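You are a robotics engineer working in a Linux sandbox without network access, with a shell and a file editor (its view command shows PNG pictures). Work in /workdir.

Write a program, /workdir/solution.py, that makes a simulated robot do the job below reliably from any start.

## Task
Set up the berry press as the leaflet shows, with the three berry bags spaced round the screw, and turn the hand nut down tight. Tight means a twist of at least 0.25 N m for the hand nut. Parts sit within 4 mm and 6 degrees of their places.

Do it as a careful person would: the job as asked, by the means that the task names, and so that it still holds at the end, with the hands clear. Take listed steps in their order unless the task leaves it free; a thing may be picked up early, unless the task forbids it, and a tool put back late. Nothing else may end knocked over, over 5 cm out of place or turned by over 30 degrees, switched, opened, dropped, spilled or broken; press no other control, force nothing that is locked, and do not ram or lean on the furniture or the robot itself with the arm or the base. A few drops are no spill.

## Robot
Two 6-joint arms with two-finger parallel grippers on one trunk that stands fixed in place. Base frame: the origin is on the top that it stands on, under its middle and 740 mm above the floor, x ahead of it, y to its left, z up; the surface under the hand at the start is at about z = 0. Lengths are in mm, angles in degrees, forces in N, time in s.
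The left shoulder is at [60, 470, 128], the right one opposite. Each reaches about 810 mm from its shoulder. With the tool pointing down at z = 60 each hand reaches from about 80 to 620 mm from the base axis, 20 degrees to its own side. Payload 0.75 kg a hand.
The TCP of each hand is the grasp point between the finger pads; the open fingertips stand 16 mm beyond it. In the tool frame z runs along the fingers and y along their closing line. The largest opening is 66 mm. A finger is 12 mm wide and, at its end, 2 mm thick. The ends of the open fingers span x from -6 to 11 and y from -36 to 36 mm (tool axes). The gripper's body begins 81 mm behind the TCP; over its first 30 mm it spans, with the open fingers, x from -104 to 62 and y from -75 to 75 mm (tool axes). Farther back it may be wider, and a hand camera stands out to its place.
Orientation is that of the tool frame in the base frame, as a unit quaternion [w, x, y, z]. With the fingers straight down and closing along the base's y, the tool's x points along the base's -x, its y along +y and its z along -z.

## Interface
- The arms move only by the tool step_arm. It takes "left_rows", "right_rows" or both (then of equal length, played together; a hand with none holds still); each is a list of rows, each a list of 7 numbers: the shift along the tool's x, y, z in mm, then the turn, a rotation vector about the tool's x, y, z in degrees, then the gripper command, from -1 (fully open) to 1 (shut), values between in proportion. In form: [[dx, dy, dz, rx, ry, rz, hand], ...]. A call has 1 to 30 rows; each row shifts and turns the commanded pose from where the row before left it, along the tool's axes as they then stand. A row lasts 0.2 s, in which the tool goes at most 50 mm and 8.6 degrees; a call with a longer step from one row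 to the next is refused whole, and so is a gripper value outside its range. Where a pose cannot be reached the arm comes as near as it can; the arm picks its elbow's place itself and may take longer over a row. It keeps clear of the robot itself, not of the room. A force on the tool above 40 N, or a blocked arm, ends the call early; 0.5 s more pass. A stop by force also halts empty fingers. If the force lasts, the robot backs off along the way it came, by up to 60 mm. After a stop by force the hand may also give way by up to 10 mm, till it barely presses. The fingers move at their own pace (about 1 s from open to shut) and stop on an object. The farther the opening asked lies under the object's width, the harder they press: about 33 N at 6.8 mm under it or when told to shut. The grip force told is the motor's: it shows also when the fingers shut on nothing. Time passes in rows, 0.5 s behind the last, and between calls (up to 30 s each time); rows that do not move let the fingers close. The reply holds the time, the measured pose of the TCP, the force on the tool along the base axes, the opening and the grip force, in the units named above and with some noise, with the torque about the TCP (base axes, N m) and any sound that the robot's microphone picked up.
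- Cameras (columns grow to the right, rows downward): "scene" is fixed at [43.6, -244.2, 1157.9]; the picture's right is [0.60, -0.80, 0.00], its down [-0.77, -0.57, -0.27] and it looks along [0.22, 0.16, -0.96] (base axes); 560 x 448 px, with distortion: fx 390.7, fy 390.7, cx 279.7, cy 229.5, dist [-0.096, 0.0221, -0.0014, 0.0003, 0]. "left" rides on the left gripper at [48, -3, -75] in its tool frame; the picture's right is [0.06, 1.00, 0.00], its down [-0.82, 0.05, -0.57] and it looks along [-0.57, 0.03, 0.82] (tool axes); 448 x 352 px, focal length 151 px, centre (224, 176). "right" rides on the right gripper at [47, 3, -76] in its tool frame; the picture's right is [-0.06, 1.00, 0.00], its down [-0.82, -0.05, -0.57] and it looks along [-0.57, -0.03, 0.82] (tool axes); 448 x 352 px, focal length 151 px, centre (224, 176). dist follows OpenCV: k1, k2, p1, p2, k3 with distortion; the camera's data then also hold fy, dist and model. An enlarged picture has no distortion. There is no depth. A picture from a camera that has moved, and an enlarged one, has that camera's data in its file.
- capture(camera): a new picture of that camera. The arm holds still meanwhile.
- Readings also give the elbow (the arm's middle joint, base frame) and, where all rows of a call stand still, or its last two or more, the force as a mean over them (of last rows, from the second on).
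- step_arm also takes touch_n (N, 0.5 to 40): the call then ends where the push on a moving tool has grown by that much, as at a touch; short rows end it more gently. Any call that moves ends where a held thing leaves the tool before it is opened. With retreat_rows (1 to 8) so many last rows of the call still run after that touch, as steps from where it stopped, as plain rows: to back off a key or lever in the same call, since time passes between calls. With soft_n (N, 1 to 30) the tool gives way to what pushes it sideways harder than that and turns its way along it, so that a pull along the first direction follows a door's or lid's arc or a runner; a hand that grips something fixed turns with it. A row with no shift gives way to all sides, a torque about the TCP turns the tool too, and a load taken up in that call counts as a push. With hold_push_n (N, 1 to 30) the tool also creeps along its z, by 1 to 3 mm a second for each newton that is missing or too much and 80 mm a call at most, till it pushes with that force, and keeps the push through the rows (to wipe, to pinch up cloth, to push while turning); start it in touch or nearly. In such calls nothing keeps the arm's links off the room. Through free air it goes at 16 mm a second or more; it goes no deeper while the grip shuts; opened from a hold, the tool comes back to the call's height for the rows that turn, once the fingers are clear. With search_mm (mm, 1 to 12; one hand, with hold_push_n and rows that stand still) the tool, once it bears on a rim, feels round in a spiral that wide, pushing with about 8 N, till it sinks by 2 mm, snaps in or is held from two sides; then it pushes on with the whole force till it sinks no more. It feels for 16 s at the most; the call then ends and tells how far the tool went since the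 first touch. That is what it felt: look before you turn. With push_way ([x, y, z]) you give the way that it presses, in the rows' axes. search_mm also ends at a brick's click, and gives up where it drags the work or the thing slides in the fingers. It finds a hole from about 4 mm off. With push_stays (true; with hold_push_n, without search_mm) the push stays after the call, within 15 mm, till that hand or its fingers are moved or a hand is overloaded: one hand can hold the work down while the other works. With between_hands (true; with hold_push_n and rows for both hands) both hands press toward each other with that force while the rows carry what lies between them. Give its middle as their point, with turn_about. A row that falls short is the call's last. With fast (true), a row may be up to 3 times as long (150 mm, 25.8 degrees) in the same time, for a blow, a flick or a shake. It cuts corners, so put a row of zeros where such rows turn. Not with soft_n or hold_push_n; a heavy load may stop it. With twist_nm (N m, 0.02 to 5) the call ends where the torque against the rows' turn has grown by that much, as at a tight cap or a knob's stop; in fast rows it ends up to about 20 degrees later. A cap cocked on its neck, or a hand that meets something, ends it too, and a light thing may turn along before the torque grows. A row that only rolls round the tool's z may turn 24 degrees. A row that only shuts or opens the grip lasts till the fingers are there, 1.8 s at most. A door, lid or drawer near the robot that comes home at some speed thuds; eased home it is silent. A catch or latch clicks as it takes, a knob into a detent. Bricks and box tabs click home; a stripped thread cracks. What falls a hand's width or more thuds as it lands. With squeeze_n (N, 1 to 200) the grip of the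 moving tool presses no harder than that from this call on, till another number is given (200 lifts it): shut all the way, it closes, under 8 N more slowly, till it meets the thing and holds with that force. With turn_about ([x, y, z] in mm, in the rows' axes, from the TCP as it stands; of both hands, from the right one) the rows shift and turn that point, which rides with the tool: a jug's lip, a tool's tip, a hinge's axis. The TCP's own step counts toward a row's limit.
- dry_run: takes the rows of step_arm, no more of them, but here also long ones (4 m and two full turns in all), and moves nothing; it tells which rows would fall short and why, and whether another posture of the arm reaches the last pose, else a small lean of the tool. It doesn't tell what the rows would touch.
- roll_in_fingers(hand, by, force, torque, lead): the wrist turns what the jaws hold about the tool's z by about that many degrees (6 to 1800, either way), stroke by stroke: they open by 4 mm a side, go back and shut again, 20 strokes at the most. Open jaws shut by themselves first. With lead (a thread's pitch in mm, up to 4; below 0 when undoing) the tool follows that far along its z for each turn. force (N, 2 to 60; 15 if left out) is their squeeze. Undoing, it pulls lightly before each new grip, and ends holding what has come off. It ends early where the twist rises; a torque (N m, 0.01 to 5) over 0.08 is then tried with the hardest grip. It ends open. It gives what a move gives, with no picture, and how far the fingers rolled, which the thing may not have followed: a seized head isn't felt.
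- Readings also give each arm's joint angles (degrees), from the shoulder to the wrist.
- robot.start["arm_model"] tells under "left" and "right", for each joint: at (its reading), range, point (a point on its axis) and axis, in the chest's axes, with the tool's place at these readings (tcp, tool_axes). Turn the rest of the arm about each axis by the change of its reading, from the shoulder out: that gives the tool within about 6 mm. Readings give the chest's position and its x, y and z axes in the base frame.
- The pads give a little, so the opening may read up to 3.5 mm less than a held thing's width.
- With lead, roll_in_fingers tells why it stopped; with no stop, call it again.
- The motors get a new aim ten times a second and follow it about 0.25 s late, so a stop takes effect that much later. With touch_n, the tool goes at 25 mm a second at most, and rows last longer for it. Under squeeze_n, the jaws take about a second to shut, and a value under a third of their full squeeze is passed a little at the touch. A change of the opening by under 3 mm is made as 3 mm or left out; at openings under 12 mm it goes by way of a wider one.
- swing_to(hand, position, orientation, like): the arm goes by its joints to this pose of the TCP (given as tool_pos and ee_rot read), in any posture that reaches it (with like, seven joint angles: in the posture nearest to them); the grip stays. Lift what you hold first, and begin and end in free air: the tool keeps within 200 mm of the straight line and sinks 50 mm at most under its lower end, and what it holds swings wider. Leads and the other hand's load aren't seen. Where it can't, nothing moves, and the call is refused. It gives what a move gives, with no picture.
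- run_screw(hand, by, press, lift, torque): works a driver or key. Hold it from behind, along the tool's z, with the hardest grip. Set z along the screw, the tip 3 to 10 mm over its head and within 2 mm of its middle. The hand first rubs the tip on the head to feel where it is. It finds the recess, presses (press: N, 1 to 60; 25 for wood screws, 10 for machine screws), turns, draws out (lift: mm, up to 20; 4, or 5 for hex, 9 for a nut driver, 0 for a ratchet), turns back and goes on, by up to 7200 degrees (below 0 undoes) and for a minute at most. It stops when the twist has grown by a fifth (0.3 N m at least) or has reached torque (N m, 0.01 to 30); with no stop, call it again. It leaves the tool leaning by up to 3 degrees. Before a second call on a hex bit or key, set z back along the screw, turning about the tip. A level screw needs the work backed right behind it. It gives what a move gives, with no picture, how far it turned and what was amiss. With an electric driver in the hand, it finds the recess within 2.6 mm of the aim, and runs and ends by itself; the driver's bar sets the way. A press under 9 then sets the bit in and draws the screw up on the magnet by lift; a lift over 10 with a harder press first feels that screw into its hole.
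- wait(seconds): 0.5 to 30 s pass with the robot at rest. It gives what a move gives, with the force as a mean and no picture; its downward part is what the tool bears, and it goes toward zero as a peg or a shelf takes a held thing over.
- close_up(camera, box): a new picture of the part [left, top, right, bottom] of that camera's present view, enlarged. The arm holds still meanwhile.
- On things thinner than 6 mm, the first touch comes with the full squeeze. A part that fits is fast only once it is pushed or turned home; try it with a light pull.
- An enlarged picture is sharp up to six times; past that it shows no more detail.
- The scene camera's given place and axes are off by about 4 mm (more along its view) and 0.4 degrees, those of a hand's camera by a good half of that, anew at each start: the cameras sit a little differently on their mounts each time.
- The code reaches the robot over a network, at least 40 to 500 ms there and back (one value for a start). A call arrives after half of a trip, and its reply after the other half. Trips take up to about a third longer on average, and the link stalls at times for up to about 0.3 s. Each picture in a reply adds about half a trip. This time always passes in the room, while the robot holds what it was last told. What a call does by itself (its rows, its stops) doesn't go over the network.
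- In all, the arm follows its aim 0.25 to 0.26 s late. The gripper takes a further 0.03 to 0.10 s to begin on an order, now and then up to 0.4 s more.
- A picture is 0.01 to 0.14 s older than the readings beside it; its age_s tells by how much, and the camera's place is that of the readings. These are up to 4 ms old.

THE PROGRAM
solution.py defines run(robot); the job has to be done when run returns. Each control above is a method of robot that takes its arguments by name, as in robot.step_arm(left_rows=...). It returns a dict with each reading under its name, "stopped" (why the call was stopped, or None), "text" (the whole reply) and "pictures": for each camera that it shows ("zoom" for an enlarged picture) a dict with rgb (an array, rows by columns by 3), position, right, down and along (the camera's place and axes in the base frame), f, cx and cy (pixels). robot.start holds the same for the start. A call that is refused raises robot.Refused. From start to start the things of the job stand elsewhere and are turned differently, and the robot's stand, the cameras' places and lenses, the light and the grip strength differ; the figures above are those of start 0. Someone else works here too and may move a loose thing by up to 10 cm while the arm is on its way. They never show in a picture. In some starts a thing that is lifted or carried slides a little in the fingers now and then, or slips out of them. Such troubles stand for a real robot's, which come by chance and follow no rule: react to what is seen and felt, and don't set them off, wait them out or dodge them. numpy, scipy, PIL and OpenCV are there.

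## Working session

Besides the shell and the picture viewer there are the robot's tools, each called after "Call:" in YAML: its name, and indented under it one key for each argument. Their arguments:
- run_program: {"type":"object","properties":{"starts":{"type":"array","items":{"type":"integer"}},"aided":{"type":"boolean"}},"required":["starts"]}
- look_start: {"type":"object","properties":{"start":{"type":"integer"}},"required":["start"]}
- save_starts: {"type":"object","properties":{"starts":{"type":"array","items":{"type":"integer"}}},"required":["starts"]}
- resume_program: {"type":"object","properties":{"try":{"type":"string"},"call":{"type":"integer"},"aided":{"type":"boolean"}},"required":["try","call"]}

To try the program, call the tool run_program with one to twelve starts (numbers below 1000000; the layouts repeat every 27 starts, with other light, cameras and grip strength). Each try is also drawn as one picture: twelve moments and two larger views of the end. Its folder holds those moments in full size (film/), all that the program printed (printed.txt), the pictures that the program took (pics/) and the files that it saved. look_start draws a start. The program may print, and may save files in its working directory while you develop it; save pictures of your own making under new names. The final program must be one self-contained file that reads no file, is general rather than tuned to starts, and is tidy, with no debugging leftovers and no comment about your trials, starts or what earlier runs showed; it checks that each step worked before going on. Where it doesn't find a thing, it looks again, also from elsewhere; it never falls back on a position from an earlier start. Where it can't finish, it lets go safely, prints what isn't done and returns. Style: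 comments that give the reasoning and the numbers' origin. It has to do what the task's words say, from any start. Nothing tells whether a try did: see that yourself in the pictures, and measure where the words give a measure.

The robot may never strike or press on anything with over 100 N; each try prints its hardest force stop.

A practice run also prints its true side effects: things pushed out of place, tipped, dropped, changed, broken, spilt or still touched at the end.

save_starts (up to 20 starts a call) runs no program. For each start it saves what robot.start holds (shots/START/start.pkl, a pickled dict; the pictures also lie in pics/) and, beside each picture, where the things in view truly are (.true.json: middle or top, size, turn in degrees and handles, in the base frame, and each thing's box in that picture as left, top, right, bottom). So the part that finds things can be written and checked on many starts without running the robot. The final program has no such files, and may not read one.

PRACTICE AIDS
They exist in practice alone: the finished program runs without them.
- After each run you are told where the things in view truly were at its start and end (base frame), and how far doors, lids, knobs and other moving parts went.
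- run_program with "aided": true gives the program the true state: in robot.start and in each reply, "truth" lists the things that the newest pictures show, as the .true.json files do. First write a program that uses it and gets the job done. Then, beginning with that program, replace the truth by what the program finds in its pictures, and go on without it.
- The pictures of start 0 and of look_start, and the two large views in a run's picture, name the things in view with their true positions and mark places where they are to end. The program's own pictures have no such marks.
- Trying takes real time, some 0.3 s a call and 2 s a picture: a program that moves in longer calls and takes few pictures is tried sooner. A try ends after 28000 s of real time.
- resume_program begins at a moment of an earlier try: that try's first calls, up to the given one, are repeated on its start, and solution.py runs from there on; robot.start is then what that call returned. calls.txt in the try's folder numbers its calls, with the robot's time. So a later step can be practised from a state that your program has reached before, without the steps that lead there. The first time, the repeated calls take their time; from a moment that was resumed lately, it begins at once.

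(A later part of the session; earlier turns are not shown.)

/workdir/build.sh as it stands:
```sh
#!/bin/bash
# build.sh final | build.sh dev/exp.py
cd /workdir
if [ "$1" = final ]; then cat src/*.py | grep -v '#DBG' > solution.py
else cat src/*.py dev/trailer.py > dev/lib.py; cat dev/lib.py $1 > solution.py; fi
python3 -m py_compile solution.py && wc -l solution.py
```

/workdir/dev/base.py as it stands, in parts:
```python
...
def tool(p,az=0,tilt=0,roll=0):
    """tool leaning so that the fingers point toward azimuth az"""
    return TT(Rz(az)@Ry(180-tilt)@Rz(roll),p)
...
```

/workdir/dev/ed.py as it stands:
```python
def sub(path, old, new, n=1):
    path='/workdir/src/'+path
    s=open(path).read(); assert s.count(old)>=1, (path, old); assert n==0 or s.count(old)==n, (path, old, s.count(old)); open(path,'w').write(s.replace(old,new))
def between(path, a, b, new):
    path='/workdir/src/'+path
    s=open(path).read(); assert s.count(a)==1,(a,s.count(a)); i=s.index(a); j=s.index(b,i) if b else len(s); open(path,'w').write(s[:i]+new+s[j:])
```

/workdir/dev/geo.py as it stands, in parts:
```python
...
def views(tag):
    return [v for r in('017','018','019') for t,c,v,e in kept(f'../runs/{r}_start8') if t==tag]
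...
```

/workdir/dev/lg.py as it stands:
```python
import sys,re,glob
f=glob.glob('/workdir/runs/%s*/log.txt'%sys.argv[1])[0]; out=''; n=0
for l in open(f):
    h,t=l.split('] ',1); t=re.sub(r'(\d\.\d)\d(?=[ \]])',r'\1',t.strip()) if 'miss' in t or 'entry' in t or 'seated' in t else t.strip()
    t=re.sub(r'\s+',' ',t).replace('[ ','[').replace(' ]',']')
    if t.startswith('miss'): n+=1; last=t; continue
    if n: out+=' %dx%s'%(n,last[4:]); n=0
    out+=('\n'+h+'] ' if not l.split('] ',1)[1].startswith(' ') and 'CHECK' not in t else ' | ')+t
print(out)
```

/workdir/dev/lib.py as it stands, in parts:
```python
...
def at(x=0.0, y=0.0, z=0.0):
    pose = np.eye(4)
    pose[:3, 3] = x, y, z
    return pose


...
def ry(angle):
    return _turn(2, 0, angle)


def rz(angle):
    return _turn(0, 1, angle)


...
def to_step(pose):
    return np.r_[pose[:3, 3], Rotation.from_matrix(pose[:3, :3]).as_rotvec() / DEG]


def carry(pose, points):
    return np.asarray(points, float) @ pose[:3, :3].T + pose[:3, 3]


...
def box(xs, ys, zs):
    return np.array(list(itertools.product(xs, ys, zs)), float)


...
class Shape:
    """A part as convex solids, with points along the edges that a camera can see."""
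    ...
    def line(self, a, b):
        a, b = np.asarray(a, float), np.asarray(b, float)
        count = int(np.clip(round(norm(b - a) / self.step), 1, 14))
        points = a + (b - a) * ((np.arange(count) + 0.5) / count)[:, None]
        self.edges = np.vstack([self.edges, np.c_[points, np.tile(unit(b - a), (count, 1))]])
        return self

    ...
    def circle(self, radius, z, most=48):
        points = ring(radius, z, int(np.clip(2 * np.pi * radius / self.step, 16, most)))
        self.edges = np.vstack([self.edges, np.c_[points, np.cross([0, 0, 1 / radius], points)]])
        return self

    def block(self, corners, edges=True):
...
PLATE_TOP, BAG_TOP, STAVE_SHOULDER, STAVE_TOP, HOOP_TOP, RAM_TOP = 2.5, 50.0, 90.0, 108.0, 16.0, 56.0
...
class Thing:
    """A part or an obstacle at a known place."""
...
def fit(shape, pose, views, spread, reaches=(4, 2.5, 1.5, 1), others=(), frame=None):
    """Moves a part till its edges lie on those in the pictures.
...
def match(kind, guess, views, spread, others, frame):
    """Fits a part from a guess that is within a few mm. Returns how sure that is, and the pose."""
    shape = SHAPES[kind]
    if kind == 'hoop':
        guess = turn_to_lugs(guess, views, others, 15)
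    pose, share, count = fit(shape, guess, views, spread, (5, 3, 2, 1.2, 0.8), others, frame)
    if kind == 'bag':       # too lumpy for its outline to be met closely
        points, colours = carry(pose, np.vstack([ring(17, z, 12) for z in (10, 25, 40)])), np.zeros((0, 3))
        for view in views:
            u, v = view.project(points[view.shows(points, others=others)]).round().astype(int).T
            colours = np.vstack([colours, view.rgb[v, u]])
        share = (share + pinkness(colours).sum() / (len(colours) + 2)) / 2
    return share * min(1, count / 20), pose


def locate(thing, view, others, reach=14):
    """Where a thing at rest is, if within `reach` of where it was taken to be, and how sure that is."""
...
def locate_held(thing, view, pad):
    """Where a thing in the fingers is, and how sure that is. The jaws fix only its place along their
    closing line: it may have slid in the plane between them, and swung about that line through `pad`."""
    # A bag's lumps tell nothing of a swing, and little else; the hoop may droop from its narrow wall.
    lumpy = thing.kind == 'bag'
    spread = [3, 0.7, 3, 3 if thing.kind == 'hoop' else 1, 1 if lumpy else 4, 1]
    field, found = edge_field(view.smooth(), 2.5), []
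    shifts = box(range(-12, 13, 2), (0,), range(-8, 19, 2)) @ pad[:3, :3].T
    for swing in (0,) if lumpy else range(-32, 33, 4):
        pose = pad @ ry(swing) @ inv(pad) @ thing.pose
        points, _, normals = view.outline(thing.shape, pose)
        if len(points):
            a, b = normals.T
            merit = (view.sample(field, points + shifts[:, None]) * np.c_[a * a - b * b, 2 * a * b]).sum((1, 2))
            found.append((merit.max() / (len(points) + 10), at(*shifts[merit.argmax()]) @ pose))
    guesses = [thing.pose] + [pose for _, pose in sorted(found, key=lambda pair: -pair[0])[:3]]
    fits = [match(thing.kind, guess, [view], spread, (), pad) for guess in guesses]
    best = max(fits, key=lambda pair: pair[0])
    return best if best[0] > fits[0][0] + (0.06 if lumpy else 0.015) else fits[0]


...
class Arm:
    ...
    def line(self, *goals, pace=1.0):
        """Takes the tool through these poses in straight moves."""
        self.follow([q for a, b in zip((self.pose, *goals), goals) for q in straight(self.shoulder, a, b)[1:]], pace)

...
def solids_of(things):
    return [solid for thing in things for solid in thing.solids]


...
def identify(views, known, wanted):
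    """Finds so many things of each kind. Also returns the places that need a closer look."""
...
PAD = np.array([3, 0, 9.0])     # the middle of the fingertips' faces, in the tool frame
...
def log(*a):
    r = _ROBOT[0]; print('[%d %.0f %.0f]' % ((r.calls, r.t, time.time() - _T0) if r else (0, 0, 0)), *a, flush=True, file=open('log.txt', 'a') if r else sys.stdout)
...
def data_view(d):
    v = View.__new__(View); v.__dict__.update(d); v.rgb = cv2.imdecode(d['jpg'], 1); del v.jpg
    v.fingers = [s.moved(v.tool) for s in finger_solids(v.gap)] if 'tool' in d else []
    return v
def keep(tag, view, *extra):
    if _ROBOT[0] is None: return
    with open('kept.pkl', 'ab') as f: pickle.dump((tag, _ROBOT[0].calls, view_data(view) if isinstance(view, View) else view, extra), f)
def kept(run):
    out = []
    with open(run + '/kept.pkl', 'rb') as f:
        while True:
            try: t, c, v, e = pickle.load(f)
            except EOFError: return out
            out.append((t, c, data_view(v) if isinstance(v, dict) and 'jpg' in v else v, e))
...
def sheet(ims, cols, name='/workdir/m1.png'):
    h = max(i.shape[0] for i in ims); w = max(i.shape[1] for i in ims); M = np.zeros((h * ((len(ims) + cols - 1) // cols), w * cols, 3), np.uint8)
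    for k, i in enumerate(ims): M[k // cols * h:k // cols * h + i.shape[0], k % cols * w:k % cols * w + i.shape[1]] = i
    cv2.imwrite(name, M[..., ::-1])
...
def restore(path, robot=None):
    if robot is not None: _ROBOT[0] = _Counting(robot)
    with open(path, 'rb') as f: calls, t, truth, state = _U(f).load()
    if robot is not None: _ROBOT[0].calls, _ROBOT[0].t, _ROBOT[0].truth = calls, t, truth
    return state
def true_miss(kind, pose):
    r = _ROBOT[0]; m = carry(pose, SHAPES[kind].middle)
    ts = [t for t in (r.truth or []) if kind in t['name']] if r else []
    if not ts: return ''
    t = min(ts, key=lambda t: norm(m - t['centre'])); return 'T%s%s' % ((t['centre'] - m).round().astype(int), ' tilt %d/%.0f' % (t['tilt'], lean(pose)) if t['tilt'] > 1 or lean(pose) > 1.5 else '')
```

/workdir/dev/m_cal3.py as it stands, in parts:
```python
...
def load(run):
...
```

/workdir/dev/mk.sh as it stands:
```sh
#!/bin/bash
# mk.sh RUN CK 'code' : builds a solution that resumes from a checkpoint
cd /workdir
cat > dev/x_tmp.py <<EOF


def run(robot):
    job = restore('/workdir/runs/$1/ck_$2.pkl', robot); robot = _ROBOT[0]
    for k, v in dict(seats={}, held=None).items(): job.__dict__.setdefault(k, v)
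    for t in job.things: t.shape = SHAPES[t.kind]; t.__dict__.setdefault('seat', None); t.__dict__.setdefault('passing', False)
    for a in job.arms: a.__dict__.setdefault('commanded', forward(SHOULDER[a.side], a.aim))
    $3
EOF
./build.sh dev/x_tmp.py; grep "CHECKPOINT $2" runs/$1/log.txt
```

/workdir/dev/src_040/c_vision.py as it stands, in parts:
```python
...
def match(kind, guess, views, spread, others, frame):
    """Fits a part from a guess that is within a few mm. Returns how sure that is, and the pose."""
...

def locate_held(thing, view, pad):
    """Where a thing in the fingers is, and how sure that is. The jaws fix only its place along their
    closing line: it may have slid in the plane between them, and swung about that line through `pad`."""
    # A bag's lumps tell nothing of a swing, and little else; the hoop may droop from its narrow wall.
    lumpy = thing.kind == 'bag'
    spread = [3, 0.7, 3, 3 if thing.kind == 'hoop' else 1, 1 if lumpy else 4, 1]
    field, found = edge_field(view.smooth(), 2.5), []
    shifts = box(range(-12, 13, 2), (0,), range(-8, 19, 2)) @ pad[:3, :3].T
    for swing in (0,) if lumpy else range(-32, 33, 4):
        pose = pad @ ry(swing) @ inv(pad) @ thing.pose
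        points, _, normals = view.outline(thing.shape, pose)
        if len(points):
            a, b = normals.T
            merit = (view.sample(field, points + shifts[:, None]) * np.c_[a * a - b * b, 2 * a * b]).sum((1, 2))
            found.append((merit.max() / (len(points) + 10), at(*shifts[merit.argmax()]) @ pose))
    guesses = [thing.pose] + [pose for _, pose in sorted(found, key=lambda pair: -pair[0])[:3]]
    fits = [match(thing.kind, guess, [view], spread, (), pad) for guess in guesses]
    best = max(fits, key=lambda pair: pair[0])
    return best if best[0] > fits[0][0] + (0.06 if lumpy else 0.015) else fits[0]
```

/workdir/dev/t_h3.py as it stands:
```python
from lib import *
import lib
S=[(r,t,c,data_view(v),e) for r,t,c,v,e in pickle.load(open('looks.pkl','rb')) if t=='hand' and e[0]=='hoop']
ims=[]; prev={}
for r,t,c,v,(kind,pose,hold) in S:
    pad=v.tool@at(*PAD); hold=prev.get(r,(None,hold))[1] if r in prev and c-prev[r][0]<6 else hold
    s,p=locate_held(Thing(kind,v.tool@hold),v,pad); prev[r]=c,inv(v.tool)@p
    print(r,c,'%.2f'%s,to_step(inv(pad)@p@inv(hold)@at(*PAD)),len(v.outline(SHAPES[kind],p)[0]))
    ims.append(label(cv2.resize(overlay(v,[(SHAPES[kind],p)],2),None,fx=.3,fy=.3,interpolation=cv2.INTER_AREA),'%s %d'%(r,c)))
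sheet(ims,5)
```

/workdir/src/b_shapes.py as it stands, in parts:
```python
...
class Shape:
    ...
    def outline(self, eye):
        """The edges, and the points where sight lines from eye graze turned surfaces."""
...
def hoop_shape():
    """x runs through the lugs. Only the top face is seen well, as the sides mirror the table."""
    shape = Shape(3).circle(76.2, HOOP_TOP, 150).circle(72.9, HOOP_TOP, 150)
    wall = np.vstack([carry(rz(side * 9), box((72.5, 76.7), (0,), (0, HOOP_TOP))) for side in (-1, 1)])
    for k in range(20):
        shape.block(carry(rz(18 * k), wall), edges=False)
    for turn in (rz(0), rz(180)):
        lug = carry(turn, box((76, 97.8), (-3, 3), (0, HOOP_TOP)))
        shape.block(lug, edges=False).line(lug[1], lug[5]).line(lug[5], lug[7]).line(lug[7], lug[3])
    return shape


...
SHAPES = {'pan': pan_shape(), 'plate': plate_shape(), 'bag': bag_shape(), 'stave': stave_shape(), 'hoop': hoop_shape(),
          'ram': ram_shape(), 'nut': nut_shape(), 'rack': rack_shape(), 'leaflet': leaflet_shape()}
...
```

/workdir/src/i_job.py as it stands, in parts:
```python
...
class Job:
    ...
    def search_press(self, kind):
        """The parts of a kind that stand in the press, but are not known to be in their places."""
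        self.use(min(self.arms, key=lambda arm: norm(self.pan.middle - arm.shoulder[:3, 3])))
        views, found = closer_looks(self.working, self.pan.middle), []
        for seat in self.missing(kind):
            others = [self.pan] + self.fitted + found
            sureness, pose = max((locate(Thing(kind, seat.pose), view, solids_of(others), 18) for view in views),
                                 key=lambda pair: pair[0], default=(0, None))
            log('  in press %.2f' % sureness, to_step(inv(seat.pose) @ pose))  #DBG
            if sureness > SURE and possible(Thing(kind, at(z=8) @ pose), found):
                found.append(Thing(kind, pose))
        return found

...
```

View /workdir/m1.png

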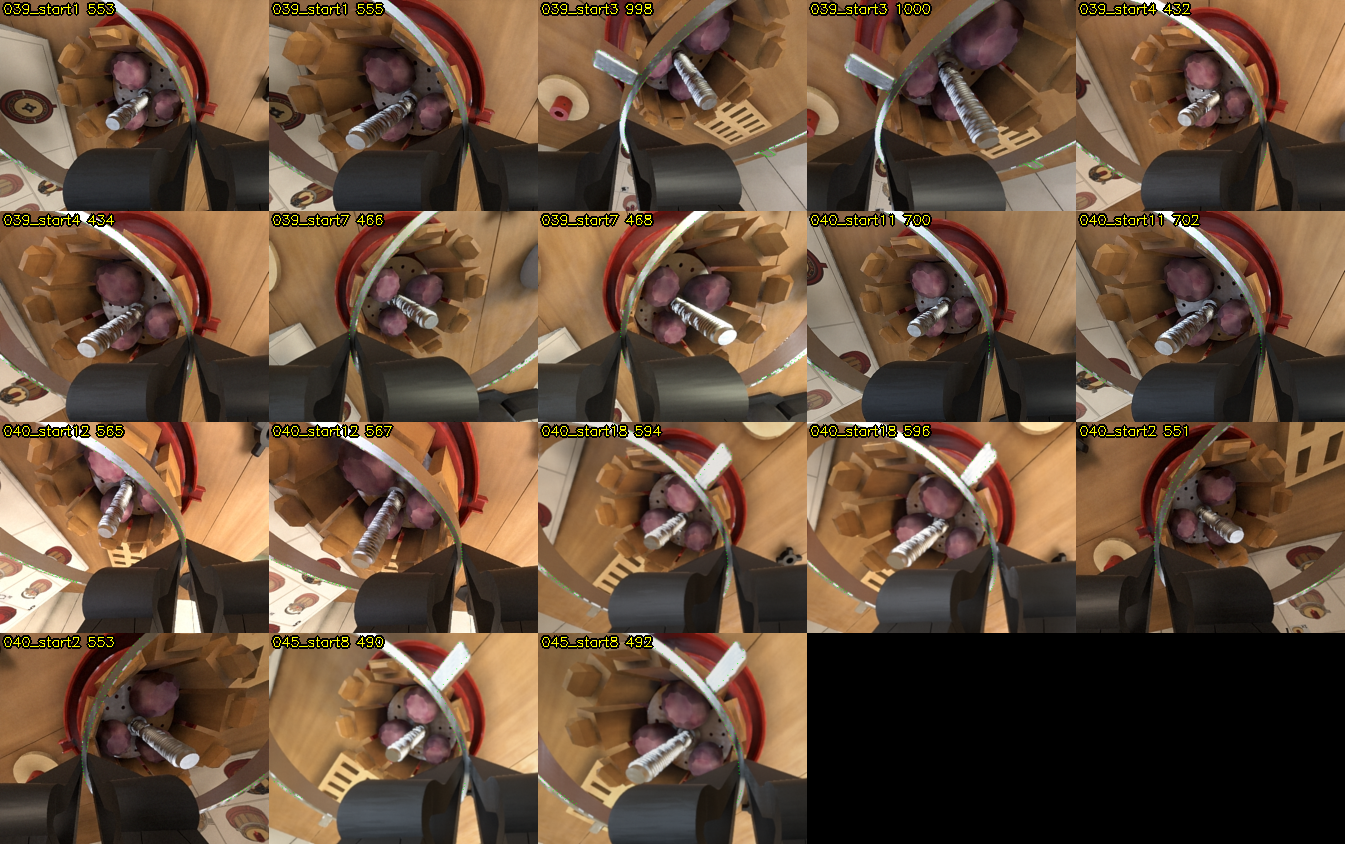

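```bash
cd /workdir/dev; cat > t_h4.py <<'EOF'
from lib import *
import lib
S=[(r,t,c,data_view(v),e) for r,t,c,v,e in pickle.load(open('looks.pkl','rb')) if e[0]=='hoop' and not (r.startswith('045') and c>491)]
def make(ro,ri,w,L,top):
    shape = Shape(3).circle(ro, HOOP_TOP,150).circle(ri, HOOP_TOP,150)
    wall = np.vstack([carry(rz(side * 9), box((72.5, 76.7), (0,), (0, HOOP_TOP))) for side in (-1, 1)])
    for k in range(20): shape.block(carry(rz(18 * k), wall), edges=False)
    for turn in (rz(0), rz(180)):
        lug = carry(turn, box((76, L), (-w, w), (0, top)))
        shape.block(lug, edges=False).line(lug[1], lug[5]).line(lug[5], lug[7]).line(lug[7], lug[3])
    return shape
base=[76.2,72.9,3,97.8,16]
P=[]
for r,t,c,v,e in S:
    if t=='hand':
        s,p=locate_held(Thing('hoop',v.tool@e[2]),v,v.tool@at(*PAD))
    else: s,p=locate(Thing('hoop',e[1]),v,())
    P.append(p)
def score(par):
    sh=make(*par); out=[]
    for (r,t,c,v,e),p in zip(S,P):
        if t=='hand': q,s,n=fit(sh,p,[v],[3,.7,3,3,4,1],(2,1.2,.8),(),v.tool@at(*PAD))
        else: q,s,n=fit(sh,p,[v],[4,4,2.5,.4,.4,5],(2,1.2,.8))
        out.append((t=='hand',s))
    out=np.array(out); return out[out[:,0]==1,1].mean().round(3),out[out[:,0]==0,1].mean().round(3)
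print(len(S),score(base))
for i,vals in enumerate(((75.6,75.9,76.5),(72.3,72.6,73.2),(2.6,3.4,3.8),(97,98.6),(15,17))):
    print(i,[(x,*map(float,score(base[:i]+[x]+base[i+1:]))) for x in vals],flush=True)
EOF
python3 t_h4.py
```

```text
35 (np.float64(0.822), np.float64(0.827))
0 [(75.6, 0.673, 0.604), (75.9, 0.754, 0.739), (76.5, 0.853, 0.825)]
1 [(72.3, 0.791, 0.768), (72.6, 0.857, 0.823), (73.2, 0.776, 0.713)]
2 [(2.6, 0.817, 0.824), (3.4, 0.82, 0.82), (3.8, 0.819, 0.823)]
3 [(97, 0.825, 0.827), (98.6, 0.823, 0.825)]
4 [(15, 0.823, 0.826), (17, 0.826, 0.827)]
```

```bash
cd /workdir; python3 - <<'EOF'
import sys; sys.path.insert(0,'/workdir/dev')
from ed import *
sub('b_shapes.py',"circle(76.2, HOOP_TOP, 150).circle(72.9, HOOP_TOP, 150)","circle(76.4, HOOP_TOP, 150).circle(72.7, HOOP_TOP, 150)")
EOF
./build.sh dev/x_none.py; cd dev; cat >> t_h3.py <<'EOF'
ims=[]
for r,t,c,v,(kind,pose,hold) in S:
    if (r,c) not in (('045_start8',490),('045_start8',492),('040_start18',594),('039_start3',998)): continue
    s,p=locate_held(Thing(kind,v.tool@hold),v,v.tool@at(*PAD))
    im=cv2.resize(v.rgb,None,fx=2.4,fy=2.4,interpolation=cv2.INTER_CUBIC)
    for u in v.outline(SHAPES[kind],p)[1]: cv2.circle(im,tuple(int(x) for x in (u+.5)*2.4),2,(0,255,0),-1)
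    ims.append(im[:560,400:1000] if 'start3' not in r else im[:560,100:700])
sheet(ims,2)
EOF
python3 t_h3.py
```

```text
1877 solution.py
039_start1 553 0.88 [ 2.86 -1.02 -1.15 -0.79  0.16  0.39] 62
039_start1 555 0.88 [ 0.04 -0.03  0.03 -0.03 -0.04  0.  ] 63
039_start3 998 0.87 [-6.26 -0.64  2.04 -0.68  0.01 -3.83] 104
039_start3 1000 0.89 [-1.24 -0.05  1.34 -0.31 -0.72 -0.43] 107
039_start4 432 0.90 [ 0.49  0.04  1.18 -0.81 -0.38  0.07] 81
039_start4 434 0.93 [-0.04  0.1  -0.05 -0.05  0.02 -0.  ] 81
039_start7 466 0.85 [-0.46  1.26 -0.31  1.46  0.24  0.06] 77
039_start7 468 0.78 [-0.19 -0.09  2.03 -0.18 -0.37  0.03] 79
040_start11 700 0.89 [ 1.61  0.53 -1.   -0.8  -1.56  0.01] 70
040_start11 702 0.91 [-0.03  0.18  0.47  0.29  1.07  0.01] 70
040_start12 565 0.85 [ 3.43 -1.2  -0.48 -2.11 -0.05  0.01] 93
040_start12 567 0.81 [ 0.02 -0.04 -0.3  -0.16 -0.09  0.02] 93
040_start18 594 0.78 [-0.34  0.38  2.93 -0.38  0.03 -0.56] 100
040_start18 596 0.87 [ 1.34  0.82 -2.3  -0.75  0.25 -1.32] 104
040_start2 551 0.86 [ 1.86  0.99  0.13  0.46  0.6  -0.26] 70
040_start2 553 0.84 [ 0.74  0.21 -1.17  0.51 -0.13 -0.09] 74
045_start8 490 0.80 [-0.44  0.76  2.88 -0.11 -0.28 -0.1 ] 82
045_start8 492 0.72 [ 0.22  0.07  2.75  0.47  2.7  -0.2 ] 83
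```

View /workdir/m1.png

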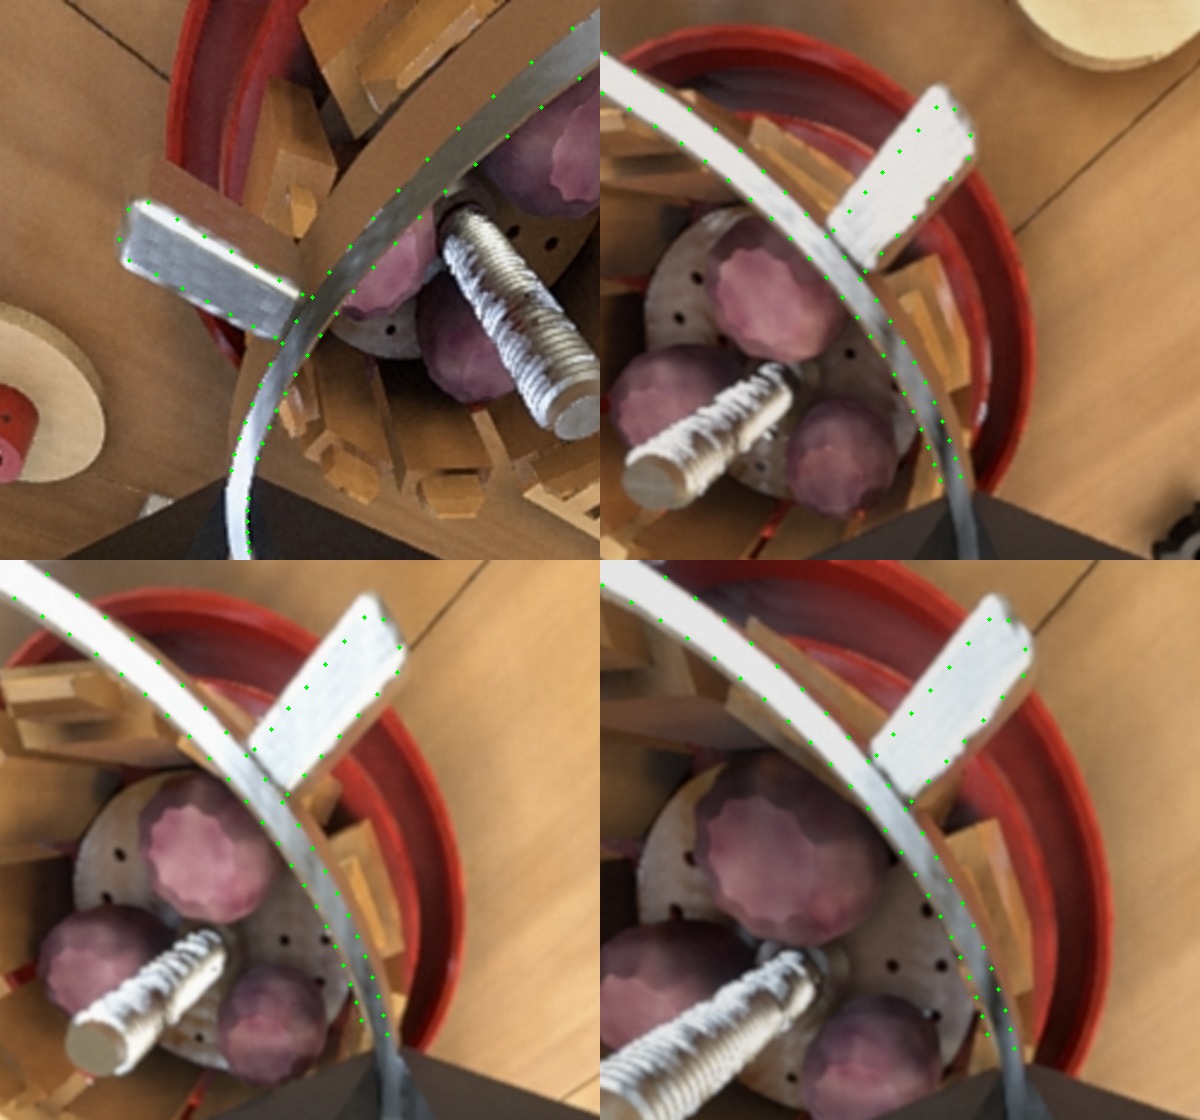

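```bash
cd /workdir; python3 - <<'EOF'
import sys; sys.path.insert(0,'/workdir/dev')
from ed import *
sub('b_shapes.py',"box((76, 97.8), (-3, 3), (0, HOOP_TOP))","box((76, 98.2), (-4, 4), (0, HOOP_TOP))")
sub('c_vision.py','''    pose, share, count = fit(shape, guess, views, spread, (5, 3, 2, 1.2, 0.8), others, frame)
''','''    # A wide search may be caught by edges beside the part, a narrow one may not reach it.
    pose, share, count = max((fit(shape, guess, views, spread, reaches, others, frame) for reaches in ((5, 3, 2, 1.2, 0.8), (2, 1.5, 1.2, 0.8))),
                             key=lambda result: result[1])
''')
sub('c_vision.py','''    best = max(fits, key=lambda pair: pair[0])
    return best if best[0] > fits[0][0] + (0.06 if lumpy else 0.015) else fits[0]
''','''    # Mostly it has stayed as it was: the farther a fit takes it, the better that fit has to be.
    return max(fits, key=lambda pair: pair[0] - (0.015 if lumpy else 0.004) * norm(to_step(inv(pad) @ pair[1] @ inv(thing.pose) @ pad)))
''')
EOF
./build.sh dev/x_none.py; cd dev; python3 t_h3.py; cat > t_hand.py <<'EOF'
from lib import *
rng=np.random.default_rng(0)
res={}
for run,t,c,v,e in pickle.load(open('looks.pkl','rb')):
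    if t!='hand' or rng.random()>{'stave':.2,'bag':.5}.get(e[0],1) or run.startswith('040_start8') or run.startswith('040_start13'): continue
    v=data_view(v); kind,pose,hold=e; pad=v.tool@at(*PAD)
    s0,p0=locate_held(Thing(kind,v.tool@hold),v,pad); d0=to_step(inv(pad)@p0@inv(pose)@pad)
    out=''
    for k in range(3):
        sw=rng.uniform(-22,22)*(kind!='bag'); g=pad@inv(at(rng.uniform(-7,7),0,rng.uniform(-3,12))@ry(sw))@inv(pad)@p0
        s,p=locate_held(Thing(kind,g),v,pad); d=to_step(inv(p0)@p)
        res.setdefault(kind,[]).append((s,norm(d[:3]),norm(d[3:5])))
        out+=' | %.2f %.1f %.1f'%(s,norm(d[:3]),norm(d[3:5]))
    if norm(d0)>2.5: print(run,c,kind,'%.2f'%s0,d0.round(1),out)
for k,r in res.items(): r=np.array(r); print(k,len(r),'bad',((r[:,1]>1.5)|(r[:,2]>3)).sum(),'very',((r[:,1]>3)|(r[:,2]>6)).sum(), np.percentile(r,[5,50,95],axis=0).T.round(2).tolist())
EOF
time python3 t_hand.py
```

```text
1879 solution.py
039_start1 553 0.88 [ 3.3  -1.01 -1.29 -0.81  0.49  0.09] 63
039_start1 555 0.90 [-0.07 -0.    0.64  0.16 -0.57 -0.01] 63
039_start3 998 0.82 [-7.63 -0.65  3.78 -1.02 -1.11 -4.05] 110
039_start3 1000 0.84 [ 0.45 -0.   -1.26  0.14  1.   -0.28] 107
039_start4 432 0.90 [ 0.49  0.04  1.18 -0.81 -0.38  0.07] 81
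039_start4 434 0.93 [-0.02  0.07  0.05 -0.03 -0.04 -0.03] 82
039_start7 466 0.88 [-1.22  1.07  2.19  0.89  0.75 -0.18] 76
039_start7 468 0.87 [ 0.15  0.07  0.1   0.14 -0.77 -0.02] 78
040_start11 700 0.89 [ 1.61  0.53 -1.   -0.8  -1.56  0.01] 70
040_start11 702 0.92 [-0.03  0.21  0.56  0.37  1.41  0.02] 70
040_start12 565 0.85 [ 3.43 -1.2  -0.48 -2.11 -0.05  0.01] 93
040_start12 567 0.81 [-0.56 -0.09  0.25 -0.01 -0.39  0.28] 95
040_start18 594 0.83 [ 0.31  0.04  3.66  0.32 -0.28 -0.99] 97
040_start18 596 0.79 [-0.1   0.25 -0.19 -0.51  0.55 -0.02] 98
040_start2 551 0.86 [ 1.86  0.99  0.13  0.46  0.6  -0.26] 70
040_start2 553 0.85 [ 0.07  0.07  0.46 -0.15  0.04 -0.  ] 69
045_start8 490 0.85 [ 0.31  0.42  4.46  0.38 -1.2  -0.64] 86
045_start8 492 0.85 [-0.23  0.26  0.52 -0.19  1.79  0.02] 84
039_start3 931 stave 0.92 [-0.6  0.1 -0.7 -0.2 -3.1 -0. ]  | 0.92 0.0 0.0 | 0.91 0.0 0.0 | 0.92 0.0 0.0
039_start3 937 stave 0.92 [-0.9  0.1 -1.  -0.4 -4.7  0. ]  | 0.92 0.0 0.0 | 0.92 0.0 0.0 | 0.92 0.0 0.0
039_start3 998 hoop 0.82 [-6.6 -0.6 -0.4 -0.2 -2.7 -4.4]  | 0.83 0.0 0.1 | 0.83 0.2 0.1 | 0.83 0.2 0.1
039_start3 1000 hoop 0.83 [-6.4  0.7  5.4 -2.5 -0.7 -4.5]  | 0.84 2.8 1.5 | 0.84 3.2 1.7 | 0.82 3.2 1.7
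039_start3 1019 ram 0.94 [-4.  -0.8 -0.9 -0.9  4.5  0.5]  | 0.94 0.0 0.0 | 0.94 0.0 0.1 | 0.94 0.0 0.0
039_start4 220 bag 0.84 [-1.4  0.4  1.6 -1.4 -0.1  0.5]  | 0.89 0.1 0.2 | 0.86 0.1 0.1 | 0.89 0.1 0.3
040_start11 700 hoop 0.89 [-0.   0.1 -3.1 -1.  -2.4  0. ]  | 0.88 0.2 0.4 | 0.89 0.2 0.5 | 0.84 0.8 1.1
045_start8 490 hoop 0.85 [ 0.9  0.1  3.9  2.  -1.2 -1.3]  | 0.81 10.9 6.6 | 0.88 0.5 0.6 | 0.84 0.3 1.1
045_start8 492 hoop 0.83 [  0.5   0.4  -7.5   1.1 -14.3  -0.9]  | 0.84 0.2 0.5 | 0.82 0.3 0.5 | 0.82 0.2 0.6
plate 48 bad 0 very 0 [[0.83, 0.9, 0.92], [0.0, 0.02, 0.04], [0.01, 0.03, 0.06]]
bag 84 bad 29 very 27 [[0.74, 0.83, 0.87], [0.03, 0.25, 9.1], [0.06, 0.29, 1.75]]
stave 117 bad 0 very 0 [[0.85, 0.91, 0.94], [0.01, 0.06, 0.47], [0.0, 0.03, 0.5]]
hoop 54 bad 9 very 3 [[0.8, 0.85, 0.92], [0.04, 0.25, 2.94], [0.05, 0.36, 1.65]]
ram 39 bad 0 very 0 [[0.87, 0.93, 0.94], [0.0, 0.02, 0.04], [0.0, 0.05, 0.09]]
nut 42 bad 0 very 0 [[0.84, 0.87, 0.93], [0.01, 0.03, 0.14], [0.01, 0.05, 0.6]]
real	1m8.485s
user	1m3.314s
sys	0m5.330s
```

```bash
cd /workdir; python3 - <<'EOF'
import sys; sys.path.insert(0,'/workdir/dev')
from ed import *
sub('c_vision.py','''    # Mostly it has stayed as it was: the farther a fit takes it, the better that fit has to be.
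    return max(fits, key=lambda pair: pair[0] - (0.015 if lumpy else 0.004) * norm(to_step(inv(pad) @ pair[1] @ inv(thing.pose) @ pad)))
''','''    # Mostly it has stayed as it was, so a fit that takes it far has to be clearly better.
    return max(fits, key=lambda pair: pair[0] - 0.008 * min(7, norm(to_step(inv(pad) @ pair[1] @ inv(thing.pose) @ pad))))
''')
EOF
./build.sh dev/x_none.py; cd dev; python3 t_h3.py | tail -6; python3 t_hand.py | tail -6
```

```text
1879 solution.py
040_start18 594 0.83 [ 0.31  0.04  3.66  0.32 -0.28 -0.99] 97
040_start18 596 0.79 [-0.1   0.25 -0.19 -0.51  0.55 -0.02] 98
040_start2 551 0.86 [ 1.86  0.99  0.13  0.46  0.6  -0.26] 70
040_start2 553 0.85 [ 0.07  0.07  0.46 -0.15  0.04 -0.  ] 69
045_start8 490 0.85 [ 0.31  0.42  4.46  0.38 -1.2  -0.64] 86
045_start8 492 0.85 [-0.23  0.26  0.52 -0.19  1.79  0.02] 84
plate 48 bad 0 very 0 [[0.83, 0.9, 0.92], [0.0, 0.01, 0.04], [0.01, 0.03, 0.06]]
bag 84 bad 10 very 7 [[0.81, 0.84, 0.87], [0.03, 0.12, 5.54], [0.03, 0.2, 1.11]]
stave 117 bad 0 very 0 [[0.85, 0.91, 0.94], [0.01, 0.06, 0.48], [0.0, 0.03, 0.67]]
hoop 54 bad 7 very 1 [[0.8, 0.85, 0.92], [0.04, 0.24, 1.99], [0.05, 0.32, 1.53]]
ram 39 bad 0 very 0 [[0.87, 0.93, 0.94], [0.0, 0.02, 0.04], [0.01, 0.04, 0.09]]
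nut 42 bad 0 very 0 [[0.84, 0.87, 0.93], [0.01, 0.03, 0.14], [0.01, 0.04, 0.62]]
```

```bash
cd /workdir; python3 - <<'EOF'
import sys; sys.path.insert(0,'/workdir/dev')
from ed import *
sub('c_vision.py','''def locate_held(thing, view, pad):''','''def locate_astray(kind, seat, views, others):
    """Where a part is that has missed its seat, and how sure that is: beside it, on top of it, or askew."""
    guesses = [seat, at(z=16) @ seat] + [at(z=9) @ seat @ rz(side) @ ry(7) @ rz(-side) for side in range(0, 360, 60)]
    guesses = [locate(Thing(kind, guess), view, others, 18)[1] for guess in guesses for view in views[:2]]
    spread = [6, 6, 4] + [1 if kind == 'bag' else 6] * 3
    return max((match(kind, guess, views, spread, others, at(*carry(guess, SHAPES[kind].middle))) for guess in guesses),
               key=lambda pair: pair[0], default=(0, seat))


def locate_held(thing, view, pad):''')
sub('i_job.py','''            others = [self.pan] + self.fitted + found
            sureness, pose = max((locate(Thing(kind, seat.pose), view, solids_of(others), 18) for view in views),
                                 key=lambda pair: pair[0], default=(0, None))
            log('  in press %.2f' % sureness, to_step(inv(seat.pose) @ pose))  #DBG
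''','''            sureness, pose = locate_astray(kind, seat.pose, views, solids_of([self.pan] + self.fitted + found))
            log('  in press %.2f' % sureness, to_step(inv(seat.pose) @ pose), true_miss(kind, pose)); [keep('press', view, kind, pose) for view in views]  #DBG
''')
EOF
dev/mk.sh 045_start8 14 "r = robot.wait(seconds=0.5); arm = job.arms[1]
    for a in job.arms: a.reply = r
    job.arms[0].aim_at(job.arms[0].told_pose()); job.arms[0].synchronise()
    arm.opening = 14; job.working = arm; job.move = None
    [t for t in job.loose if t.kind == 'hoop'][0].put(job.seats['hoop'][0].pose)
    job.let_go(); job.survey(); job.carry_on(); job.let_go()"
```

```text
1899 solution.py
[481 875 742] CHECKPOINT 14 481
```

Call:
resume_program:
  try: "045_start8"
  call: 500
  aided: true

```text
start 8: the program ran to its end; ended at 1482 s after 305 calls; force stops 0; side effects: none; picture: runs/046_start8/film.png
truly, at the start (base frame, mm): press pan middle [283.0, 46.0, 85.0], turned -91.0 degrees; drain plate middle [427.0, -336.0, 10.0], turned -165.0 degrees; berry bag middle [240.0, -98.0, 25.0], turned 1.0 degrees; berry bag middle [218.0, 267.0, 25.0], turned 7.0 degrees; berry bag middle [128.0, 222.0, 25.0], turned 76.0 degrees; stave middle [190.0, 347.0, 7.0], turned -42.0 degrees; stave middle [427.0, 274.0, 54.0], turned -71.0 degrees; stave middle [313.0, 492.0, 54.0], turned 178.0 degrees; stave middle [456.0, 139.0, 54.0], turned -78.0 degrees; stave middle [179.0, 458.0, 54.0], turned -176.0 degrees; stave middle [246.0, 397.0, 54.0], turned -127.0 degrees; stave middle [208.0, 194.0, 54.0], turned 113.0 degrees; stave middle [46.0, 301.0, 54.0], turned 15.0 degrees; stave middle [422.0, 331.0, 54.0], turned -103.0 degrees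; stave middle [230.0, 532.0, 54.0], turned 106.0 degrees; hoop middle [133.0, -267.0, 8.0], turned 30.0 degrees
truly, at the end (base frame, mm): press pan middle [283.0, 46.0, 85.0], turned -91.0 degrees; drain plate middle [293.0, 46.0, 56.0], turned -174.0 degrees; berry bag middle [257.0, 46.0, 74.0], turned 46.0 degrees; berry bag middle [312.0, 76.0, 74.0], turned -69.0 degrees; berry bag middle [312.0, 15.0, 74.0], turned 105.0 degrees; stave middle [315.0, 109.0, 84.0], turned 72.0 degrees; stave middle [313.0, -18.0, 84.0], turned -73.0 degrees; stave middle [238.0, 7.0, 84.0], turned 35.0 degrees; stave middle [346.0, 6.0, 84.0], turned 143.0 degrees; stave middle [274.0, 110.0, 84.0], turned 107.0 degrees; stave middle [348.0, 84.0, 84.0], turned -145.0 degrees; stave middle [239.0, 86.0, 84.0], turned 143.0 degrees; stave middle [360.0, 44.0, 84.0], turned 179.0 degrees; stave middle [271.0, -18.0, 84.0], turned -109.0 degrees; stave middle [226.0, 47.0, 84.0], turned -1.0 degrees; hoop middle [294.0, 46.0, 128.0], turned -90.0 degrees
```

```bash
cd /workdir; python3 dev/lg.py 046_start8 | cut -c1-1100 | sed 's/T\[[^]]*\]//g'; python3 dev/lg.py 046_start8 | grep -o "stop the.*" | cut -c1-700
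```

```text
 | in press 0.73 [-5.86 -0.76 10.37 2.57 -6.64 0.83]  tilt 8/7 | found ram 0.26 0.64 [416.16 -175.44 27.28] lean 0
[588 1033 241] survey 4 of 4 [[416.0, -175.0, 27.0]] | found ram 0.27 0.67 [415.26 -175.91 28.02] lean 0
[594 1054 265] survey 4 of 4 [[415.0, -176.0, 28.0]]
[594 1054 265] things leaflet [600. 106. 129.] rack [318. 322. 14.] ram [415. -176. 28.] nut [102. 76. 12.]
[594 1054 265] MOVE hoop [289. 54. 138.] left ([60.0, -44.0, 12.0], -126, 0) 0 10.3 False | found 0.86 [-0.12 -0.16 0.14 -0.62 -0.94 -0.25]  tilt 8/8 1x [-0.8 0.1 -1.0] | gap 2.5 32.9 [-0.6 0.13 -1.72] | in hand 0.87 [-1.49 0.05 -0.74 -1.24 1.45 -1.18]  tilt 1/2 | in hand 0.88 [-0.05 -0.23 0.58 -0.09 -3.24 -0.37]  tilt 1/3 | pan 0.57 69 [0.15 -0.27 0.49] 2x [0.0 0.3 11.1] | entry [0.7 0.3 -8.7] | seated [0.9 0.2 1.6] | found 0.80 [0.49 -1. -0.23 -0.22 -0.04 0.54]  | CHECKPOINT 15 616
[616 1110 317] MOVE ram [415. -176. 28.] right ([0, 0, 46], 0, 20) 0 2.2 False | found 0.91 [-0.53 0.54 0.15 0.07 -0.26 0.09] 1x [0.4 -0.6 0.9] | gap 37.4 32.7 [0.14 -0.53 0.27] | in hand 0.90 [0.21 1.86 -0.17 -0.09 -0.27 -0.04] | in hand 0.88 [0.02 0.06 -0.03 0.04 -0.01 -0.03] | pan 0.00 0 [0. 0. 0.] 2x [-0.4 -0.0 10.1] | entry [-1.2 0.9 -17.6] | seated [-2. -0.6 0.9] | found 0.88 [-0.77 0.56 0.75 0.05 -0.29 -0.7] | CHECKPOINT 16 636
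[636 1146 359] MOVE nut [102. 76. 12.] left ([0, 0, 17], 0, 0) 0 2.7 False | found 0.87 [-0.17 0.04 0.72 -0.15 -0.15 -0.82] 1x [-0.5 -1.0 1.0] | gap 57.2 33.0 [-0.56 -0.86 0.65] | in hand 0.80 [-0.58 -0.12 -0.13 -0.15 -1.1 -0.53] | in hand 0.86 [-0.05 0.04 -0.14 0.21 0.41 -0.12] | pan 0.00 0 [0. 0. 0.] 1x [-0.1 0.3 6.6] | entry [-0.5 0.2 -2.3] | tug [0.02 -0.2 0.15] [-10.3, 15.9, -15.9] None | seated [-1.3 -0.3 0.1] | found 0.83 [-0.31 -0.26 -0.04 0.14 -0.09 -0.13] | CHECKPOINT 17 657 | found 0.80 [-0.55 -0.15 0.18 0.03 -0.03 -0.17] 1x [-0.2 0.1 0.8] | gap 57.2 33.0 [-1.3 0.24 -0.27] | found 0.87 [-0.72 -0.28 -0.06 0.04 0.21 0.45] | gap 57.2 32.8 [-1.9 0.42 2.27] | found 0.89 [-0.87 -0.11 0.11 0.01 0.12 0.19] | gap 57.2 33.1 [-1.97 0.61 2.43] | found 0.86 [-0.77 -0.01 -0.04 0.01 0.19 -0.23] | gap 57.2 32.3 [-2.01 0.52 1.9] | found 0.86 [-0.87 0.04 0. 0.04 0.09 -0.9] | gap 57.2 33.0 [-1.08 0.27 1.39] | found 0.87 [-0.82 -0.17 -0.02 0.04 0.19 -0.35] | gap 57.6 32.7 [-3.18 1. 1.48] | found 0.85 [-0.73 -0.12 0.26 -0.07 0.15 -2.46] | gap 57.6 33.1 [-2.49 0.86 0.44] | found 0.84 [-0.86 -0.
stop the left arm was stopped: stopped in row 5 (left hand): the torque grew by the amount asked; the commanded pose is now the measured one | wrench 0.15 57.6 | wrench 0.45 57.2
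```

```bash
cd /workdir; for r in runs/039* runs/040* runs/044*; do echo -n "$r: "; awk '/CHECKPOINT 00/{exit} {print}' $r/log.txt | grep -E "found [a-z]+ |survey" | sed -E 's/^\[[^]]*\] +//; s/found //; s/\[[^]]*\] lean//; s/survey ([0-9]+) of 19.*/S\1;/' | awk '{printf "%s %s, ", $1, $3}'; echo; done; cat dev/t_sur.py
```

```text
runs/039_start1: S19; , 
runs/039_start3: hoop 0.64, S19; , S18; , S18; , S18; , S18; , 
runs/039_start4: S18; , S19; , 
runs/039_start7: stave 0.79, S19; , stave 0.76, S19; , 
runs/040_start11: stave 0.67, stave 0.69, S19; , stave 0.75, S19; , 
runs/040_start12: stave 0.85, S19; , S18; , stave 0.83, S19; , 
runs/040_start13: stave 0.67, stave 0.82, S19; , stave 0.76, S19; , 
runs/040_start18: S19; , 
runs/040_start2: stave 0.90, stave 0.82, stave 0.83, S19; , stave 0.89, stave 0.86, stave 0.89, S19; , 
runs/040_start8: plate 0.70, ram 0.66, stave 0.69, stave 0.78, S19; , plate 0.70, stave 0.69, stave 0.73, S19; , 
runs/044_start8: hoop 0.70, stave 0.79, S18; , hoop 0.70, stave 0.72, S19; , 
from lib import *
import sys
for run in sys.argv[1:]:
    K=kept('../runs/'+run); pan,T2,T=K[-1][3]; V=[v for t,c,v,e in K if t=='survey']; t0=time.time(); print('==',run)
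    found,doubts=identify(V,[Thing('pan',pan)],dict(leaflet=1,rack=1,plate=1,ram=1,hoop=1,nut=1,bag=3,stave=10))
    tr=np.array([t['centre'] for t in T+T2 if t['name']=='stave'])
    print(len(found),[int(norm(tr-t.middle,axis=1).min()) for t in found if t.kind=='stave'],np.round(doubts).tolist(),'%.0f s'%(time.time()-t0))
```

```bash
cd /workdir/dev; ./../build.sh dev/x_none.py; cat > t_sur2.py <<'EOF'
from lib import *
import lib,glob
for run in sys.argv[1:]:
    job=restore('../runs/%s/ck_00.pkl'%run); V=[]
    with open('../runs/%s/kept.pkl'%run,'rb') as f:
        while len(V)<72:
            t,c,v,e=pickle.load(f)
            if t=='survey': V.append(data_view(v))
    seen={}
    def spy(kind,score,pose,views,others,_w=weigh):
        s,t=_w(kind,score,pose,views,others)
        if t: seen.setdefault(kind,{})[tuple(carry(pose,SHAPES[kind].middle).round()[:2])]=(s,score,t.middle)
        return s,t
    lib.weigh=spy; lib.log=lambda *a:None; t0=time.time()
    found,doubts=identify(V,[Thing('pan',job.pan.pose)],dict(leaflet=1,rack=1,plate=1,ram=1,hoop=1,nut=1,bag=3,stave=10))
    out=''
    for kind,d in seen.items():
        tr=np.array([t.middle for t in job.loose if t.kind==kind]+[[0,0,999]])
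        good=[max([(s,sc) for s,sc,m in d.values() if norm(m-x)<12],default=(0,0)) for x in tr[:-1]]
        bad=[(s,sc) for s,sc,m in d.values() if norm(tr-m,axis=1).min()>=30]
        out+=' %s %.2f(%.2f)/%.2f(%.2f)'%(kind[:4],*min(good,default=(9,9)),*max(bad,default=(0,0)))
    print(run[:3],run[9:],len(found),out,'%.0fs'%(time.time()-t0),flush=True)
EOF
(python3 t_sur2.py 039_start1 039_start3 039_start4 039_start7 040_start11 040_start12 > /tmp/p1.txt 2>&1 & python3 t_sur2.py 040_start13 040_start18 040_start2 040_start8 044_start8 > /tmp/p2.txt 2>&1; wait); cat /tmp/p1.txt /tmp/p2.txt
```

```text
1886 solution.py
039 1 19  leaf 0.80(1.23)/0.56(0.86) rack 0.90(0.29)/0.64(0.22) plat 0.94(0.61)/0.35(0.22) ram 0.96(0.31)/0.33(0.06) hoop 0.85(0.19)/0.29(0.07) nut 0.82(0.18)/0.54(0.07) bag 0.87(1.45)/0.15(0.26) stav 0.73(0.19)/0.37(0.09) 11s
039 3 19  leaf 0.82(1.26)/0.54(0.82) rack 0.96(0.33)/0.74(0.22) plat 0.92(0.60)/0.38(0.16) ram 0.95(0.27)/0.32(0.06) hoop 9.00(9.00)/0.82(0.16) nut 0.96(0.16)/0.00(0.00) bag 1.02(1.70)/0.15(0.24) stav 0.87(0.20)/0.49(0.08) 13s
039 4 19  leaf 0.72(1.11)/0.53(0.82) rack 0.97(0.31)/0.74(0.22) plat 0.90(0.61)/0.35(0.15) ram 0.89(0.29)/0.33(0.05) hoop 0.85(0.17)/0.00(0.00) nut 0.93(0.15)/0.39(0.06) bag 1.02(1.69)/0.16(0.26) stav 0.84(0.16)/0.37(0.09) 12s
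039 7 19  leaf 0.75(1.16)/0.54(0.83) rack 0.98(0.31)/0.71(0.23) plat 0.94(0.63)/0.39(0.25) ram 0.94(0.31)/0.33(0.06) hoop 0.89(0.18)/0.00(0.00) nut 0.89(0.18)/0.39(0.07) bag 0.99(1.65)/0.25(0.42) stav 0.76(0.14)/0.53(0.08) 32s
040 11 19  leaf 0.77(1.19)/0.55(0.85) rack 0.88(0.35)/0.61(0.25) plat 0.92(0.58)/0.39(0.25) ram 0.96(0.28)/0.28(0.07) hoop 0.89(0.20)/0.00(0.00) nut 0.94(0.15)/0.32(0.07) bag 1.03(1.71)/0.26(0.43) stav 0.67(0.18)/0.48(0.10) 30s
040 12 19  leaf 0.84(1.29)/0.52(0.80) rack 0.98(0.33)/0.73(0.24) plat 0.90(0.56)/0.28(0.23) ram 0.95(0.30)/0.35(0.07) hoop 0.87(0.20)/0.00(0.00) nut 0.97(0.20)/0.40(0.08) bag 1.03(1.71)/0.38(0.63) stav 0.79(0.13)/0.50(0.11) 29s
040 13 19  leaf 0.78(1.20)/0.58(0.88) rack 0.93(0.36)/0.73(0.26) plat 0.96(0.61)/0.34(0.15) ram 0.95(0.27)/0.35(0.06) hoop 0.85(0.17)/0.27(0.07) nut 0.95(0.18)/0.48(0.07) bag 0.98(1.64)/0.15(0.25) stav 0.67(0.17)/0.44(0.09) 27s
040 18 19  leaf 0.77(1.18)/0.51(0.78) rack 0.97(0.35)/0.74(0.24) plat 0.93(0.60)/0.34(0.23) ram 0.88(0.29)/0.36(0.05) hoop 0.83(0.16)/0.24(0.09) nut 0.90(0.18)/0.00(0.00) bag 0.91(1.52)/0.17(0.29) stav 0.85(0.16)/0.44(0.09) 12s
040 2 19  leaf 0.82(1.26)/0.48(0.74) rack 0.95(0.32)/0.66(0.24) plat 0.94(0.61)/0.00(0.00) ram 0.94(0.31)/0.33(0.05) hoop 0.86(0.16)/0.29(0.08) nut 0.94(0.18)/0.35(0.07) bag 1.02(1.70)/0.14(0.24) stav 0.80(0.13)/0.41(0.11) 34s
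040 8 19  leaf 0.89(1.37)/0.00(0.00) rack 0.89(0.34)/0.75(0.24) plat 0.70(0.59)/0.29(0.24) ram 0.66(0.28)/0.31(0.07) hoop 0.79(0.18)/0.00(0.00) nut 0.88(0.17)/0.46(0.06) bag 1.02(1.69)/0.39(0.65) stav 0.69(0.18)/0.45(0.10) 28s
044 8 18  leaf 0.90(1.38)/0.50(0.77) rack 0.93(0.34)/0.71(0.24) plat 0.71(0.59)/0.23(0.24) ram 0.62(0.28)/0.26(0.07) hoop 0.75(0.18)/0.00(0.00) nut 0.83(0.17)/0.40(0.07) bag 1.02(1.69)/0.38(0.64) stav 0.76(0.11)/0.38(0.12) 29s
```

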